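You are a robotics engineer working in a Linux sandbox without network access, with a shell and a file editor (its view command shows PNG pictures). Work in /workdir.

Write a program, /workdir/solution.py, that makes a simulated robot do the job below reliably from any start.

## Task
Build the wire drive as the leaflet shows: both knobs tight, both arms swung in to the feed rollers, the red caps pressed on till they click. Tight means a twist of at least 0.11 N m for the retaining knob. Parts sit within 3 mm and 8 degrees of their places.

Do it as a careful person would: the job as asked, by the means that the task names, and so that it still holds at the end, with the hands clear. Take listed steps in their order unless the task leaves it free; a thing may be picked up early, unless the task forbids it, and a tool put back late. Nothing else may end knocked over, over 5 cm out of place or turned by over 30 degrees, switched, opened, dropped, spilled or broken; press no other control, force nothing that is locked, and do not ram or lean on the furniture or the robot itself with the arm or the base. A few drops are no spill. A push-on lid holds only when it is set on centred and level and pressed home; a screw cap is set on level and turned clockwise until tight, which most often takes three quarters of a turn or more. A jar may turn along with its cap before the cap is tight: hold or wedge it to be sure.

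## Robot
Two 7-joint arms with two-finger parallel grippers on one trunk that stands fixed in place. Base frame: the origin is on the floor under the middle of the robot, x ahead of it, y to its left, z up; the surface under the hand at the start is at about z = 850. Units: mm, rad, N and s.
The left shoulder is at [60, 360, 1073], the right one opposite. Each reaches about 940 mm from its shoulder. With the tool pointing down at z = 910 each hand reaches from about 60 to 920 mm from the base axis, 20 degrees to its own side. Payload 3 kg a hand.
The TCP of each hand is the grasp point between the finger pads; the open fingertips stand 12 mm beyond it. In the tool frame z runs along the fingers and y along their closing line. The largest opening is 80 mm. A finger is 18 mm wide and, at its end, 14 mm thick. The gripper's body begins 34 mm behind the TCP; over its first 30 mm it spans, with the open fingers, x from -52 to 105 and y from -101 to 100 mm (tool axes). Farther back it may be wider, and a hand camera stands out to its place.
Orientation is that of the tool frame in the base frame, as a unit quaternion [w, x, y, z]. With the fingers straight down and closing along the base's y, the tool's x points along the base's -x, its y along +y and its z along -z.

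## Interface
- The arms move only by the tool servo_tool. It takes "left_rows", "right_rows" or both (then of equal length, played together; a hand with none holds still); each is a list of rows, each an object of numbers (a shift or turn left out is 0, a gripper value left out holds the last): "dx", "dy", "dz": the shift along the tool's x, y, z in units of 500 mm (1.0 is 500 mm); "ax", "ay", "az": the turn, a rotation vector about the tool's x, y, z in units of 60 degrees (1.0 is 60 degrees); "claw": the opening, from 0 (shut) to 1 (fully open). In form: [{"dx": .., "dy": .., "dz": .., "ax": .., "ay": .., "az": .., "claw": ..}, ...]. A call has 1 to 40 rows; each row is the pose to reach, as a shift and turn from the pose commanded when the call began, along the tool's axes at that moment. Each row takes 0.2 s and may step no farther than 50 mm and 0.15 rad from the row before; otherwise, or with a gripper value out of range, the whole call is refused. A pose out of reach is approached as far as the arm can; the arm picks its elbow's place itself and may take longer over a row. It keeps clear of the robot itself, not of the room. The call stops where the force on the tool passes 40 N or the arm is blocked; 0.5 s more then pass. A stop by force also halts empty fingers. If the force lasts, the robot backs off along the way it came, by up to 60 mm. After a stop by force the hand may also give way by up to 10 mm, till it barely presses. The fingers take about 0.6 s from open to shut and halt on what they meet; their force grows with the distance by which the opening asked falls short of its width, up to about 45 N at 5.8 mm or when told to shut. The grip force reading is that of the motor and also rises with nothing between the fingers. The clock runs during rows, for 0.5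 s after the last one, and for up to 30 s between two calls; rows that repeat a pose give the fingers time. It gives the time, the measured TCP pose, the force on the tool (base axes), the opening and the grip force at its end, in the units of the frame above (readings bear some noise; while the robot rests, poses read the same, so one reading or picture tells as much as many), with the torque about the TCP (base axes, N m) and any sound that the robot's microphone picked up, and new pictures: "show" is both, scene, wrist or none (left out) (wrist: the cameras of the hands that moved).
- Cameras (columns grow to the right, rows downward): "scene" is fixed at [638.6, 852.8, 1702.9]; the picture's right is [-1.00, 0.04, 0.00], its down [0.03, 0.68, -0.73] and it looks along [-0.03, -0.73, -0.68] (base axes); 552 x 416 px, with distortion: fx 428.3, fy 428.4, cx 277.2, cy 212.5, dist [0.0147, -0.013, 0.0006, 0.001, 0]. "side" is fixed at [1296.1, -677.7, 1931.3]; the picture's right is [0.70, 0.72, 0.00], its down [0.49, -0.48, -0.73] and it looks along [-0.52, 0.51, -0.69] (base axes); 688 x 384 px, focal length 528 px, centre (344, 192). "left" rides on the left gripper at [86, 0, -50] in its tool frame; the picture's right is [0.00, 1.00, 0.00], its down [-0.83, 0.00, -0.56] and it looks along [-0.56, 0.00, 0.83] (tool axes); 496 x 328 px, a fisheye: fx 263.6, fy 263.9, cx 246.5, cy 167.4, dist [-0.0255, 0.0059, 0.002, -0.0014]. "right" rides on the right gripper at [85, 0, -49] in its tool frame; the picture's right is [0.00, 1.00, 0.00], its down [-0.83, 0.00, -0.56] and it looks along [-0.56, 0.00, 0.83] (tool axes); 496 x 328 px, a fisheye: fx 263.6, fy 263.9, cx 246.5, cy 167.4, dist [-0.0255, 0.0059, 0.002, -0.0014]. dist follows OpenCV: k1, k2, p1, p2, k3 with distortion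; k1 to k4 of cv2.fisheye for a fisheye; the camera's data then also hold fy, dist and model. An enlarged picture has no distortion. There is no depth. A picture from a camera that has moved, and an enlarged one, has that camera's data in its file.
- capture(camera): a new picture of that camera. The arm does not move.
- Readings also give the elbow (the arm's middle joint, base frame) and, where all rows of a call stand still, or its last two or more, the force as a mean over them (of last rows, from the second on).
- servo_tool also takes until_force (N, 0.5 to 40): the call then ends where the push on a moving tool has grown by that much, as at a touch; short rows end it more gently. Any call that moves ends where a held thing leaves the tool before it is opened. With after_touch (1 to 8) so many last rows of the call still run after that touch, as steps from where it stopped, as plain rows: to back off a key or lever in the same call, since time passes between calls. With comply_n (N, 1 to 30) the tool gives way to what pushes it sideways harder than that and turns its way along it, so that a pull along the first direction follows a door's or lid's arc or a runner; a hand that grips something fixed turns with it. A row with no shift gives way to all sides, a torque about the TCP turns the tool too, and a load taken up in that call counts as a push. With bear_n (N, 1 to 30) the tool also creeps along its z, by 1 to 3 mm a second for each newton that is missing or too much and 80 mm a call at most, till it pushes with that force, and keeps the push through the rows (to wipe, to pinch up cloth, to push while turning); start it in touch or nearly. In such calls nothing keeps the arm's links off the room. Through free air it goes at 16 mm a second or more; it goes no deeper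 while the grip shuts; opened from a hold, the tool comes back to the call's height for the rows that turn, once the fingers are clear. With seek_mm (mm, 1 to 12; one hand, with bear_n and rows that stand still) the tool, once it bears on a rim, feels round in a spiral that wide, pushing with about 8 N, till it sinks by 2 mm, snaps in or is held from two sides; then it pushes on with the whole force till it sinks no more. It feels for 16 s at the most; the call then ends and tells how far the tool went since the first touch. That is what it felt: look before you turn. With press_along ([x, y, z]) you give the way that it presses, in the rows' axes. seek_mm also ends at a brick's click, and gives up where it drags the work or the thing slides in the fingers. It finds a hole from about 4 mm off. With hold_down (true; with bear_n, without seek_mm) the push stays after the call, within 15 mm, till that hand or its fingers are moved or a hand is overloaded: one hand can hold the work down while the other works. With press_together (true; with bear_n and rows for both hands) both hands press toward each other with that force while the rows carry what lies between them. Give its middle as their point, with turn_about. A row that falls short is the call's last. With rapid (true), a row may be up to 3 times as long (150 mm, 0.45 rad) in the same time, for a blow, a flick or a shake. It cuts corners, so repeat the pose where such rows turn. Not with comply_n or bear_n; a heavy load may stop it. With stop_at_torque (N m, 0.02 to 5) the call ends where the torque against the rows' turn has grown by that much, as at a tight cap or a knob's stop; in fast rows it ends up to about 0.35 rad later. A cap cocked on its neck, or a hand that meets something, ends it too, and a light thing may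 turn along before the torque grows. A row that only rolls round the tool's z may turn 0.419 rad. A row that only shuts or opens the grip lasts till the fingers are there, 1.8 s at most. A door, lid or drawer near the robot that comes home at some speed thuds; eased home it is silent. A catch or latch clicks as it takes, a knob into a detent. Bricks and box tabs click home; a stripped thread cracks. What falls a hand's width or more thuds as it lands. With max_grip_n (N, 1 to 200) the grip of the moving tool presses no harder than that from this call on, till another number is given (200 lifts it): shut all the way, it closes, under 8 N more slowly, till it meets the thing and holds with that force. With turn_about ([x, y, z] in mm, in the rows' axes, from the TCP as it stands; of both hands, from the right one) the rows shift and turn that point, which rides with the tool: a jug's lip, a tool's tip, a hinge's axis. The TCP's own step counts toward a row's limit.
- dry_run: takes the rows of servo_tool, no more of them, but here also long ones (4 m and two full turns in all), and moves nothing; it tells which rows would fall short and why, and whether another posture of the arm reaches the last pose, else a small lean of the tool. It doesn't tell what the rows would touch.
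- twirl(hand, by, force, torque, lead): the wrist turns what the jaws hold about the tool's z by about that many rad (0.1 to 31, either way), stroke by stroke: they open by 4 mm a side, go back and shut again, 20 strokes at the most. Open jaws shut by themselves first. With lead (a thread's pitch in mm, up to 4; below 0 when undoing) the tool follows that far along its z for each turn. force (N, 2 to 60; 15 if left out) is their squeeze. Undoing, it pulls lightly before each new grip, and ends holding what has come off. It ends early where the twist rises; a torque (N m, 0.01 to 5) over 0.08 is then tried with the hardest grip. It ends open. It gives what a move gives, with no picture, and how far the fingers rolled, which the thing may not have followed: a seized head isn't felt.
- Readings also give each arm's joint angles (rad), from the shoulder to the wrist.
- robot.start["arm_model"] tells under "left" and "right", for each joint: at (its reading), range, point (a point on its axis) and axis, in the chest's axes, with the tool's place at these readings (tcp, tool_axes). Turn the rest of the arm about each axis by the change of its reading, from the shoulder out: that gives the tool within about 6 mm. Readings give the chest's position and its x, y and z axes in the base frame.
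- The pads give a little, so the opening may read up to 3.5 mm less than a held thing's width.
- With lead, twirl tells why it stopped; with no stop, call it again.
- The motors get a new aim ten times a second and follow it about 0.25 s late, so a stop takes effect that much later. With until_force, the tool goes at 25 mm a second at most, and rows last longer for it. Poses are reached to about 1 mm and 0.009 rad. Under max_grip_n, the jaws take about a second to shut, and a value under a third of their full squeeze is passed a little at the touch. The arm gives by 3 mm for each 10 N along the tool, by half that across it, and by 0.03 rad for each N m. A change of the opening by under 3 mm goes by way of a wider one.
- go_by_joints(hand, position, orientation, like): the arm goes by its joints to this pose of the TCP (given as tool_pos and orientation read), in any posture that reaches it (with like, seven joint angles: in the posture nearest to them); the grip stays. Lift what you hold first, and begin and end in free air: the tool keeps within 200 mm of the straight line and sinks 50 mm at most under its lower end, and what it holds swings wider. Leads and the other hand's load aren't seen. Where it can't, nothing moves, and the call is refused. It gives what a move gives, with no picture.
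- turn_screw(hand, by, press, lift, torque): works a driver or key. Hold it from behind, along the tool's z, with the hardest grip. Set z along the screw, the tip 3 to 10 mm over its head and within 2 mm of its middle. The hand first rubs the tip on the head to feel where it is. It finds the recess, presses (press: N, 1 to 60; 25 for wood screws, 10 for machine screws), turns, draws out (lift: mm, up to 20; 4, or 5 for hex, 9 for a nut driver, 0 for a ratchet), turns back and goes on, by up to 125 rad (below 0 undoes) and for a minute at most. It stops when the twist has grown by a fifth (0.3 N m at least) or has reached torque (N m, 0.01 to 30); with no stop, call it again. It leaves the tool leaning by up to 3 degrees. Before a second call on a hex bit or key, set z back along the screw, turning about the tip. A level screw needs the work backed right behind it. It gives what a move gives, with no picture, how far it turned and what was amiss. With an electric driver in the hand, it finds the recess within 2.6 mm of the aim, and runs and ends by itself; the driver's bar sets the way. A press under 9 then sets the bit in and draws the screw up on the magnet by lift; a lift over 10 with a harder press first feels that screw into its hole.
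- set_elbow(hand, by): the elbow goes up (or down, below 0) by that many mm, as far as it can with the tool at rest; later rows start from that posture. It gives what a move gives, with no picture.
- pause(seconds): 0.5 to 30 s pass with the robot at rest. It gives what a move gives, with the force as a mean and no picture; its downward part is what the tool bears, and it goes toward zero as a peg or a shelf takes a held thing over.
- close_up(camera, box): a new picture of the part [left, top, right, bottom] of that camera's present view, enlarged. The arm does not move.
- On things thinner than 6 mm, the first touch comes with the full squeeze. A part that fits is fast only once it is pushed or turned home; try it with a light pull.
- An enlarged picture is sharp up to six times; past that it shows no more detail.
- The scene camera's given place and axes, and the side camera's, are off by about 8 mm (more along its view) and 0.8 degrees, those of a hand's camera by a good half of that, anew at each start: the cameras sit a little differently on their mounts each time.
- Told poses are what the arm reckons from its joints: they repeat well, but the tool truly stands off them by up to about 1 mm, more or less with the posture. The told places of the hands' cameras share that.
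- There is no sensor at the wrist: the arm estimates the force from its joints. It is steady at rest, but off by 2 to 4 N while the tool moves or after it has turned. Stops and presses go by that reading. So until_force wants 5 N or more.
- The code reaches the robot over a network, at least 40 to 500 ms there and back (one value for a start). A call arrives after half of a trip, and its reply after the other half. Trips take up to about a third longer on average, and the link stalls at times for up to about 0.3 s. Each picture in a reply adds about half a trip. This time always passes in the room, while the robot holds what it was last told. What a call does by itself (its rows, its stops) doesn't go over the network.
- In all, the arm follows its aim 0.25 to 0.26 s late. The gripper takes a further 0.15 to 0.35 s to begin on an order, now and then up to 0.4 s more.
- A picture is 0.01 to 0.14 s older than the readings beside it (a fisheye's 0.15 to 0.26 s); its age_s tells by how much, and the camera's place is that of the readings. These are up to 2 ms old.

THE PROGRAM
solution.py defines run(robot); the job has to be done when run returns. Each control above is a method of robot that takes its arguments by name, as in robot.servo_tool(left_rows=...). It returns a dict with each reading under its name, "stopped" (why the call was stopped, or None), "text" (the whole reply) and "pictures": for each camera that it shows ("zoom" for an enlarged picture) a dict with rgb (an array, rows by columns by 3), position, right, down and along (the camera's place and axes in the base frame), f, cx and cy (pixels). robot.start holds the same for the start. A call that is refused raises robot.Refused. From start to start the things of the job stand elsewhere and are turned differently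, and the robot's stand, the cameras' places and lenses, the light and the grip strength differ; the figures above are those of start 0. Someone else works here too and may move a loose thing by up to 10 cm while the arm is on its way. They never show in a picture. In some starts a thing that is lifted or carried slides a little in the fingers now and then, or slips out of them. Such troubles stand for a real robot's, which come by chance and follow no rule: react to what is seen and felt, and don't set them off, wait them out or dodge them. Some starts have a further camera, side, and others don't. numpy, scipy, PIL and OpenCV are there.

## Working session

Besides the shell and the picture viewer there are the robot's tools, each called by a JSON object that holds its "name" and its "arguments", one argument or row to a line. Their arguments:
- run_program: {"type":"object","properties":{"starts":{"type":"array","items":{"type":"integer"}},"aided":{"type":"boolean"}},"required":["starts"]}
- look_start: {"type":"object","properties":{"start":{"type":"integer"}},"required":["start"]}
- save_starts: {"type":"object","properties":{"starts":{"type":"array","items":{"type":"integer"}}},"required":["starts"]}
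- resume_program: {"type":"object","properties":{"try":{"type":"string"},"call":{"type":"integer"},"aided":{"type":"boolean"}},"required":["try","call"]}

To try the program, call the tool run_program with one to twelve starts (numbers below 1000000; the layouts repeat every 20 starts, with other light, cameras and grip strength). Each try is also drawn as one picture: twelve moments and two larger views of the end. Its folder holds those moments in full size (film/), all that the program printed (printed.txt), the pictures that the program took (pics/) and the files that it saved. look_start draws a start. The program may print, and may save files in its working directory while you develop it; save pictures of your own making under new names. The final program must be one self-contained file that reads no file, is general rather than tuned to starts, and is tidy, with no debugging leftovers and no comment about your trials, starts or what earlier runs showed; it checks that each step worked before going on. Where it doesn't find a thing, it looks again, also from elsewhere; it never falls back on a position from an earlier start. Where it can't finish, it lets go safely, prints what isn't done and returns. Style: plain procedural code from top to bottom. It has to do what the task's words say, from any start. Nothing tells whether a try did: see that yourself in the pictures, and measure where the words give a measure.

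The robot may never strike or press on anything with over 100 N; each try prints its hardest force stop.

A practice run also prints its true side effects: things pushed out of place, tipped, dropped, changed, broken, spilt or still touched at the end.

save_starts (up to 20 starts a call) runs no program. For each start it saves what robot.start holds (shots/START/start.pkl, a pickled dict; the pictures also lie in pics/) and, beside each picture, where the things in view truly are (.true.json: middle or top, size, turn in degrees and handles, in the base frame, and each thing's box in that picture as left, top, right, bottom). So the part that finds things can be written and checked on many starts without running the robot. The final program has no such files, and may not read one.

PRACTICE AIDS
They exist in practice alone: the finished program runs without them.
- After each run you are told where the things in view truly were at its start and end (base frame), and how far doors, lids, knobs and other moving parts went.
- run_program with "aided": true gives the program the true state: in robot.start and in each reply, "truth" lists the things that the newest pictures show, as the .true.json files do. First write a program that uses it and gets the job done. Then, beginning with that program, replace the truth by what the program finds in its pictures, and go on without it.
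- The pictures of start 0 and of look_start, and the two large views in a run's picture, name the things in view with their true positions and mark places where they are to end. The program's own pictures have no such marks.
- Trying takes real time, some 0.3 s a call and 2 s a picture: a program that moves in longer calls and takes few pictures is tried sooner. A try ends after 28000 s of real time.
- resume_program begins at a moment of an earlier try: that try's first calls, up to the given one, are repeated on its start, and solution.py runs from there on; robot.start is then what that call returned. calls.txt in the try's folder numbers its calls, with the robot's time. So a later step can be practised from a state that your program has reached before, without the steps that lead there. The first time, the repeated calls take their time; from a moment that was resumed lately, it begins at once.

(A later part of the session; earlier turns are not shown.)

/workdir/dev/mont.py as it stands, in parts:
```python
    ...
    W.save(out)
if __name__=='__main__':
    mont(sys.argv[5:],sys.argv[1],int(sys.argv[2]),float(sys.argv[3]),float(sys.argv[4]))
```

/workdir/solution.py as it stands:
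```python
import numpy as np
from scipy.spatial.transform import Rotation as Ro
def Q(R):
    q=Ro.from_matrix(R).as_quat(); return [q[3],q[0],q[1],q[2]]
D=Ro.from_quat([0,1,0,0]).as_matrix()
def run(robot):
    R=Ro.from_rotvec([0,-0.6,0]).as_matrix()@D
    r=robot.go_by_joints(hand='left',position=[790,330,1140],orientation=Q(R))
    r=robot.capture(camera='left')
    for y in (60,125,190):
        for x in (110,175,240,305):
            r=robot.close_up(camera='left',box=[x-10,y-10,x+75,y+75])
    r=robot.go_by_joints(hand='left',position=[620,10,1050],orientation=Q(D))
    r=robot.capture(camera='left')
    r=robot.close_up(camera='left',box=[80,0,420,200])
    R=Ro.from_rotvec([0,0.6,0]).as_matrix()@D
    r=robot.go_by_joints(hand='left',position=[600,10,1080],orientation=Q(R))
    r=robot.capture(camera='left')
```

View /workdir/m.png

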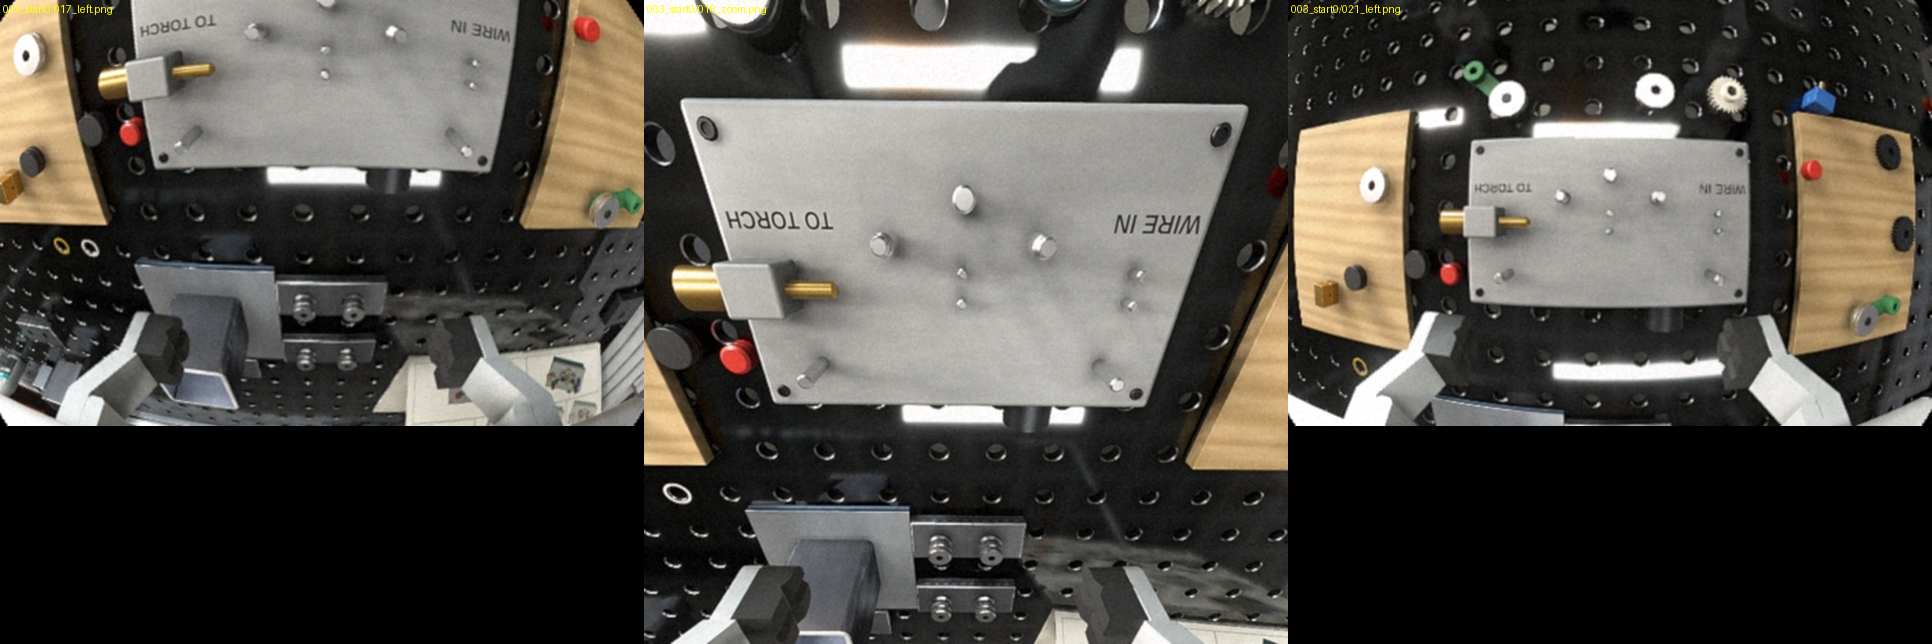

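```bash
cd /workdir; cat > dev/x_base.py <<'E'
import time, pickle
import numpy as np, cv2
from scipy.spatial.transform import Rotation as Ro
DOWN=np.diag([-1.,1,-1])
def rot(v): return Ro.from_rotvec(v).as_matrix()
def RZ(a): return rot([0,0,np.radians(a)])
def RY(a): return rot([0,np.radians(a),0])
def RX(a): return rot([np.radians(a),0,0])
def Q(R):
    q=Ro.from_matrix(R).as_quat(); return [q[3],q[0],q[1],q[2]]
def Rq(q): return Ro.from_quat([q[1],q[2],q[3],q[0]]).as_matrix()
S={}
LOG=[]
def init(robot):
    S['robot']=robot; S['r']=robot.start; S['truth']={}
    for h in ('left','right'):
        p=robot.start['pictures'][h]; t,R=pose(h)
        S['lens',h]=p
        S['mount',h]=(R.T@(np.array(p['position'])-t), R.T@np.array([p['right'],p['down'],p['along']]).T)
def pose(h): return np.array(S['r'][h+'_tool_pos']),Rq(S['r'][h+'_orientation'])
def call(name,**k):
    t=time.time(); r=getattr(S['robot'],name)(**k)
    if 'left_tool_pos' in r: S['r']=r
    S['dt']=time.time()-t
    return r
def rows_to(h,p,R,step=45,turn=0.14,claw=None):
    t,R0=pose(h); d=R0.T@(np.array(p,float)-t); w=Ro.from_matrix(R0.T@R).as_rotvec()
    n=max(1,int(np.ceil(max(np.linalg.norm(d)/step,np.linalg.norm(w)/turn))))
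    out=[]
    for i in range(1,n+1):
        a=d*i/n/500; b=w*i/n/np.radians(60)
        row=dict(dx=a[0],dy=a[1],dz=a[2],ax=b[0],ay=b[1],az=b[2])
        if claw is not None: row['claw']=claw/80
        out.append({k:float(v) for k,v in row.items()})
    return out
def move(h,p,R=None,step=45,turn=0.14,claw=None,**k):
    if R is None: R=pose(h)[1]
    r=call('servo_tool',**{h+'_rows':rows_to(h,p,R,step,turn,claw)},**k)
    if r['stopped']: print('STOP',r['stopped'])
    return r
def cam_pose(h):
    t,R=pose(h); c,M=S['mount',h]; return t+R@c,R@M
def fish(h,X):
    c,M=cam_pose(h); v=(np.atleast_2d(X)-c)@M; L=S['lens',h]
    r=np.hypot(v[:,0],v[:,1]); th=np.arctan2(r,v[:,2]); k=L['dist']
    d=th*(1+k[0]*th**2+k[1]*th**4+k[2]*th**6+k[3]*th**8)/np.maximum(r,1e-9)
    return np.c_[L['f']*v[:,0]*d+L['cx'],L['fy']*v[:,1]*d+L['cy']]
def keep(h,r,key,tag):
    p=dict(r['pictures'][key]); p['tool']=pose(h); p['hand']=h; p['tag']=tag; p['truth']=r.get('truth')
    p['state']={k:v for k,v in S['r'].items() if k not in('pictures','text','truth')}
    LOG.append(p); return p
def zoom(h,X,half,tag=''):
    c,M=cam_pose(h); u=fish(h,X)[0]; L=S['lens',h]; H,W=L['rgb'].shape[:2]
    s=L['f']*np.arctan(half/np.linalg.norm(np.array(X)-c))
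    box=[max(0,u[0]-s),max(0,u[1]-s),min(W,u[0]+s),min(H,u[1]+s)]
    r=call('close_up',camera=h,box=[int(round(b)) for b in box]); p=keep(h,r,'zoom',tag); p['box']=box; return p
def snap(h,tag=''):
    return keep(h,call('capture',camera=h),h,tag)
def view(h,X,dist,yaw,tilt,off=0):
    """tool pose whose camera sees X at dist; tilt 34 looks straight down; off: degrees above the picture's middle"""
    R=RZ(yaw)@RY(tilt)@DOWN; c,M=S['mount',h]
    ray=R@M@np.array([0,-np.sin(np.radians(off)),np.cos(np.radians(off))])
    return np.array(X,float)-ray*dist-R@c,R
def save(name='log.pkl'): pickle.dump(LOG,open(name,'wb'))
E
cat dev/x_base.py > solution.py; cat >> solution.py <<'E'
def run(robot):
    init(robot); t0=time.time()
    print({h:S['mount',h] for h in('left','right')})
    H=np.array([575,10,900.])
    move('right',[500,-400,1180],DOWN); print('move',S['dt'])
    for yaw,tilt,d in [(0,34,230),(0,0,230),(0,-12,200),(-60,0,230),(60,0,230),(-90,-12,220),(90,-12,220)]:
        p,R=view('left',H,d,yaw,tilt,3)
        move('left',p,R); print('move',S['dt'],S['r']['time_s'],pose('left')[0]-p, S['r']['left_joint angles'])
        zoom('left',H,125,'H'); print('zoom',S['dt'])
        for X in ([565,10,912],[600,90,912],[600,-70,912]):
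            zoom('left',np.array(X,float),48,'Hz')
    save(); print(time.time()-t0)
E
```

```text
(no output)
```

{"name": "run_program", "arguments": {
  "starts": [0],
  "aided": true
}}

```text
start 0: the program ran to its end; ended at 31 s after 36 calls; force stops 0; side effects: none; picture: runs/004_start0/film.png
truly, at the start (base frame, mm): middle wire guide middle [648.0, -311.0, 881.0], turned 83.0 degrees; inlet wire guide middle [422.0, 250.0, 865.0], turned 157.0 degrees; drive pinion middle [433.0, 137.0, 860.0], turned 95.0 degrees; gear wheel middle [477.0, 354.0, 871.0], turned 130.0 degrees; feed roller middle [435.0, 61.0, 856.0], turned 95.0 degrees; pressure arm middle [667.0, 326.0, 878.0], turned -78.0 degrees; gear wheel middle [576.0, 380.0, 871.0], turned 1.0 degrees; feed roller middle [526.0, -231.0, 872.0], turned 90.0 degrees; pressure arm middle [431.0, -98.0, 862.0], turned 49.0 degrees; retaining knob middle [607.0, -180.0, 859.0], turned 76.0 degrees; pivot cap middle [509.0, 222.0, 874.0], turned 52.0 degrees; retaining knob middle [625.0, -259.0, 875.0], turned -58.0 degrees; pivot cap middle [615.0, -140.0, 858.0], turned 93.0 degrees; roller board middle [575.0, -295.0, 858.0], turned -90.0 degrees; gear board middle [575.0, 315.0, 858.0], turned -90.0 degrees; wire drive housing middle [575.0, 10.0, 890.0], turned -90.0 degrees
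truly, at the end (base frame, mm): middle wire guide middle [648.0, -311.0, 881.0], turned 83.0 degrees; inlet wire guide middle [422.0, 250.0, 865.0], turned 157.0 degrees; drive pinion middle [433.0, 137.0, 860.0], turned 95.0 degrees; gear wheel middle [477.0, 354.0, 871.0], turned 130.0 degrees; feed roller middle [435.0, 61.0, 856.0], turned 95.0 degrees; pressure arm middle [667.0, 326.0, 878.0], turned -78.0 degrees; gear wheel middle [576.0, 380.0, 871.0], turned 1.0 degrees; feed roller middle [526.0, -231.0, 872.0], turned 90.0 degrees; pressure arm middle [431.0, -98.0, 862.0], turned 49.0 degrees; retaining knob middle [607.0, -180.0, 859.0], turned 76.0 degrees; pivot cap middle [509.0, 222.0, 874.0], turned 52.0 degrees; retaining knob middle [625.0, -259.0, 875.0], turned -58.0 degrees; pivot cap middle [615.0, -140.0, 858.0], turned 93.0 degrees; wire drive housing middle [575.0, 10.0, 890.0], turned -90.0 degrees; knurled fixture pin middle [800.0, 0.0, 859.0], turned -19.0 degrees; flat fixture stop middle [800.0, 28.0, 856.0], turned -90.0 degrees
{'left': (array([ 85.8,   0.6, -50.3]), array([[ 2.000e-04, -8.271e-01, -5.620e-01],
       [ 1.000e+00,  3.000e-04,  0.000e+00],
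       [ 1.000e-04, -5.620e-01,  8.271e-01]])), 'right': (array([ 84.2036315 ,   0.        , -48.26850363]), array([[-1.99599600e-04, -8.28122745e-01, -5.60544877e-01],
       [ 1.00000000e+00, -1.00000000e-04, -3.00000000e-04],
       [ 2.00399600e-04, -5.60544877e-01,  8.28122745e-01]]))}
move 1.1779429912567139
move 0.928377628326416 3.6 [-0.65747195 -0.10361118  0.76190214] [0.361, 0.955, 0.246, 0.677, 0.11, 2.032, 0.585]
zoom 1.3063576221466064
move 0.936316967010498 6.7 [ 0.8268277   0.69638882 -0.63723799] [0.398, 0.171, 0.241, 1.922, -0.044, 1.054, 0.651]
zoom 1.2497940063476562
move 0.6846458911895752 9.1 [-0.0894635  -1.10314016  0.76182981] [0.438, 0.113, 0.23, 2.128, -0.232, 0.754, 0.829]
zoom 1.0948596000671387
move 1.1047043800354004 12.4 [-0.42009828  1.036315   -0.93723799] [0.305, 0.159, 0.278, 1.939, -0.044, 1.049, -0.45]
zoom 1.3633358478546143
move 1.516174554824829 17.1 [ 0.14692598 -0.53992618 -0.13723799] [0.527, 0.26, 0.136, 1.792, -0.04, 1.091, 1.728]
zoom 1.04746675491333
move 1.903709888458252 22.6 [0.59654583 0.40010763 0.68181267] [0.187, 0.134, 0.298, 2.047, 0.188, 0.878, -1.21]
zoom 1.1273889541625977
move 2.430013418197632 29.8 [-0.79654583 -1.20010763 -0.91818733] [-0.035, 0.702, 1.025, 1.491, -0.714, 1.478, -3.643]
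zoom 1.225452184677124
36.14109754562378
```

```bash
cd /workdir; ls runs/004_start0
```

```text
calls.txt
film
film.png
log.pkl
pics
printed.txt
solution.py
```

```bash
cd /workdir; cat > dev/show.py <<'E'
import pickle,sys,numpy as np,cv2
def load(run): 
    import glob
    return pickle.load(open(glob.glob(f'/workdir/runs/{run}*/log.pkl')[0],'rb'))
def sheet(ims,cols,out='/workdir/m.png',scale=1.0,labels=None):
    ims=[cv2.resize(i,None,fx=scale,fy=scale,interpolation=cv2.INTER_AREA if scale<1 else cv2.INTER_CUBIC) if scale!=1 else i for i in ims]
    h=max(i.shape[0] for i in ims); w=max(i.shape[1] for i in ims); rows=(len(ims)+cols-1)//cols
    W=np.zeros((h*rows,w*cols,3),np.uint8)
    for k,i in enumerate(ims):
        if i.ndim==2: i=np.dstack([i]*3)
        y,x=h*(k//cols),w*(k%cols); W[y:y+i.shape[0],x:x+i.shape[1]]=i
        cv2.putText(W,str(labels[k] if labels else k),(x+3,y+14),0,0.45,(255,255,0),1,cv2.LINE_AA)
    cv2.imwrite(out,W[:,:,::-1])
if __name__=='__main__':
    L=load(sys.argv[1]); idx=eval(sys.argv[2]) if sys.argv[2]!='all' else range(len(L))
    sheet([L[i]['rgb'] for i in idx],int(sys.argv[3]),scale=float(sys.argv[4]) if len(sys.argv)>4 else 1,labels=[f"{i} {L[i]['tag']}" for i in idx])
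E
python3 dev/show.py 004 "[0,1,2,3,8,9,10,11,20,21,22,23]" 4
```

```text
(no output)
```

View /workdir/m.png

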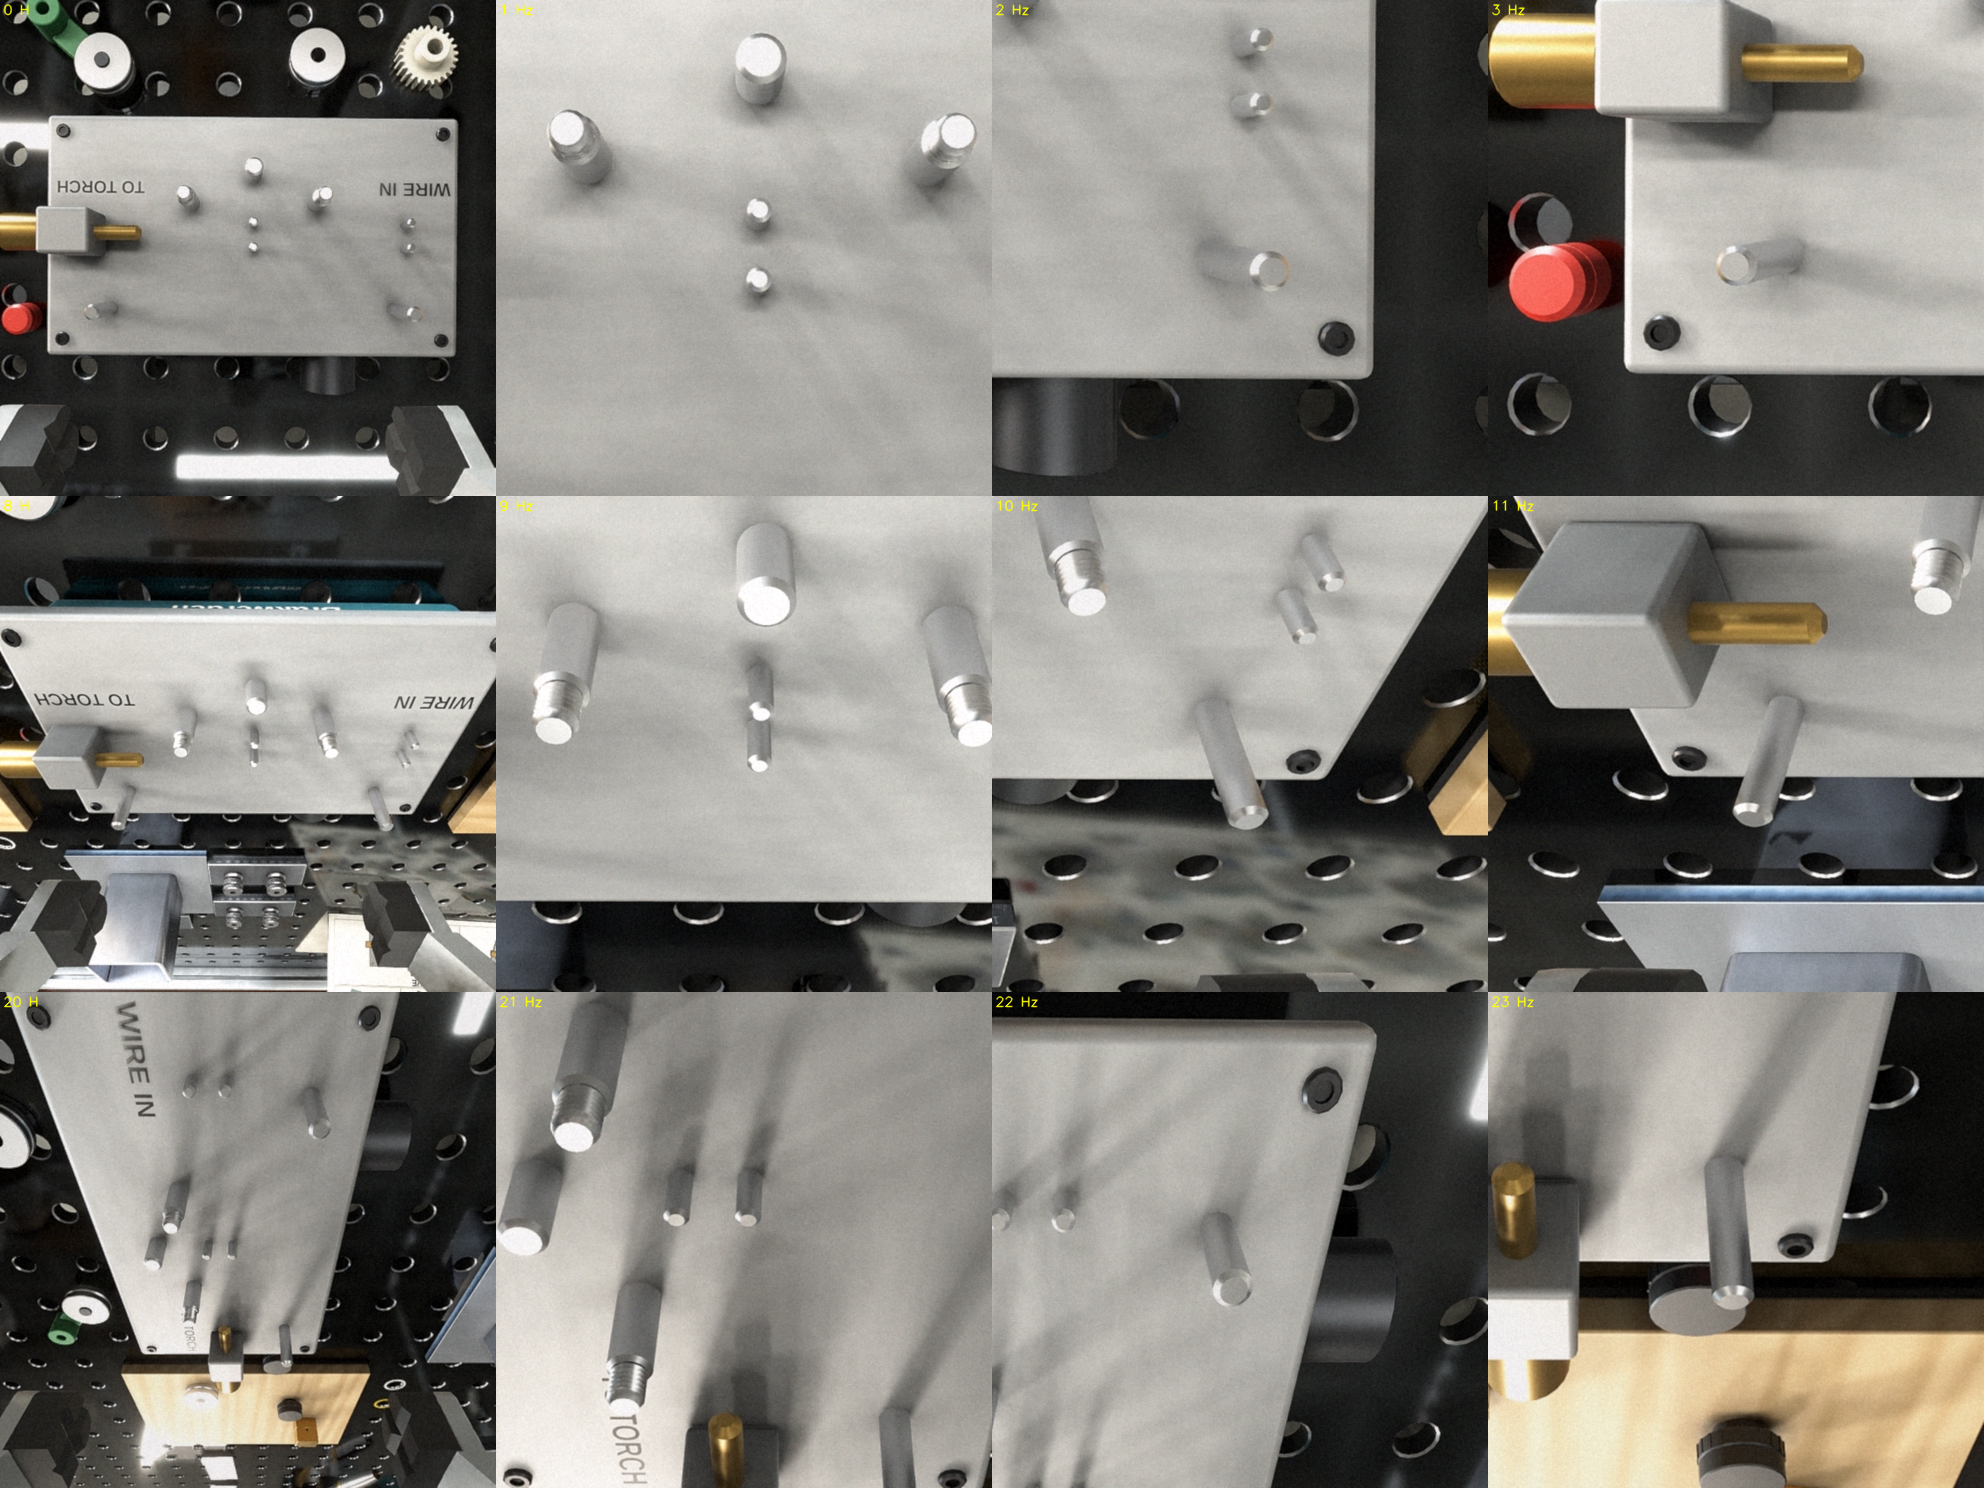

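```bash
cd /workdir; cat dev/x_base.py > solution.py; cat >> solution.py <<'E'
def run(robot):
    init(robot)
    P={'left':[('inlet',[422,250,865],26),('pinion',[433,137,860],26),('gear',[576,380,871],26),('arm',[667,326,878],46),('cap',[509,222,874],18)],
       'right':[('middle',[648,-311,881],24),('roller',[526,-231,872],24),('knob',[625,-259,875],20)]}
    for h in P:
        s=1 if h=='left' else -1
        for n,X,half in P[h]:
            X=np.array(X,float)
            for yaw,tilt,d in [(0,34,190),(0,-15,190),(-70*s,-15,190)]:
                p,R=view(h,X,d,yaw,tilt,10)
                move(h,p,R); zoom(h,X,half+4,n)
        move(h,[500,300*s,1150],DOWN)
    # the right gripper seen by the left camera
    G=np.array([560,-60,1150.])
    for yaw,claw in ((0,80),(90,80),(90,20),(180,0)):
        move('right',G,RZ(yaw-1 if yaw else 0)@DOWN,claw=claw)
        if yaw==0:
            R=RZ(-90)@RY(-56)@DOWN; c,M=S['mount','left']
            move('left',G+[0,330,20]-R@c,R)
        zoom('left',G+[0,0,70],170,'grip'); zoom('left',G+[0,0,10],60,'grip')
    save()
E
```

```text
(no output)
```

{"name": "run_program", "arguments": {
  "starts": [0],
  "aided": true
}}

```text
start 0: the program ran to its end; ended at 87 s after 63 calls; force stops 0; side effects: none; picture: runs/005_start0/film.png
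truly, at the start (base frame, mm): middle wire guide middle [648.0, -311.0, 881.0], turned 83.0 degrees; inlet wire guide middle [422.0, 250.0, 865.0], turned 157.0 degrees; drive pinion middle [433.0, 137.0, 860.0], turned 95.0 degrees; gear wheel middle [477.0, 354.0, 871.0], turned 130.0 degrees; feed roller middle [435.0, 61.0, 856.0], turned 95.0 degrees; pressure arm middle [667.0, 326.0, 878.0], turned -78.0 degrees; gear wheel middle [576.0, 380.0, 871.0], turned 1.0 degrees; feed roller middle [526.0, -231.0, 872.0], turned 90.0 degrees; pressure arm middle [431.0, -98.0, 862.0], turned 49.0 degrees; retaining knob middle [607.0, -180.0, 859.0], turned 76.0 degrees; pivot cap middle [509.0, 222.0, 874.0], turned 52.0 degrees; retaining knob middle [625.0, -259.0, 875.0], turned -58.0 degrees; pivot cap middle [615.0, -140.0, 858.0], turned 93.0 degrees; roller board middle [575.0, -295.0, 858.0], turned -90.0 degrees; gear board middle [575.0, 315.0, 858.0], turned -90.0 degrees; wire drive housing middle [575.0, 10.0, 890.0], turned -90.0 degrees
truly, at the end (base frame, mm): middle wire guide middle [648.0, -311.0, 881.0], turned 83.0 degrees; inlet wire guide middle [422.0, 250.0, 865.0], turned 157.0 degrees; drive pinion middle [433.0, 137.0, 860.0], turned 95.0 degrees; gear wheel middle [477.0, 354.0, 871.0], turned 130.0 degrees; feed roller middle [435.0, 61.0, 856.0], turned 95.0 degrees; pressure arm middle [667.0, 326.0, 878.0], turned -78.0 degrees; gear wheel middle [576.0, 380.0, 871.0], turned 1.0 degrees; feed roller middle [526.0, -231.0, 872.0], turned 90.0 degrees; pressure arm middle [431.0, -98.0, 862.0], turned 49.0 degrees; retaining knob middle [607.0, -180.0, 859.0], turned 76.0 degrees; pivot cap middle [509.0, 222.0, 874.0],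 turned 52.0 degrees; retaining knob middle [625.0, -259.0, 875.0], turned -58.0 degrees; pivot cap middle [615.0, -140.0, 858.0], turned 93.0 degrees; wire drive housing middle [575.0, 10.0, 890.0], turned -90.0 degrees; roller board middle [575.0, -295.0, 858.0], turned -90.0 degrees; hollow metal block middle [842.0, -109.0, 906.0], turned -90.0 degrees
truly, parts that move: axis carriage slides from 0 (shut) to 1300 (open) mm: 0 at the start, 0 to 0 on the way, 0 at the end; emergency stop knob slides from 0 (shut) to 7 (open) mm: 0 at the start, 0 to 0 on the way, 0 at the end
```

```bash
cd /workdir; python3 dev/show.py 005 "range(12)" 4; cp m.png m1.png;  python3 dev/show.py 005 "range(12,24)" 4; cp m.png m2.png; python3 dev/show.py 005 "range(24,32)" 4
```

```text
(no output)
```

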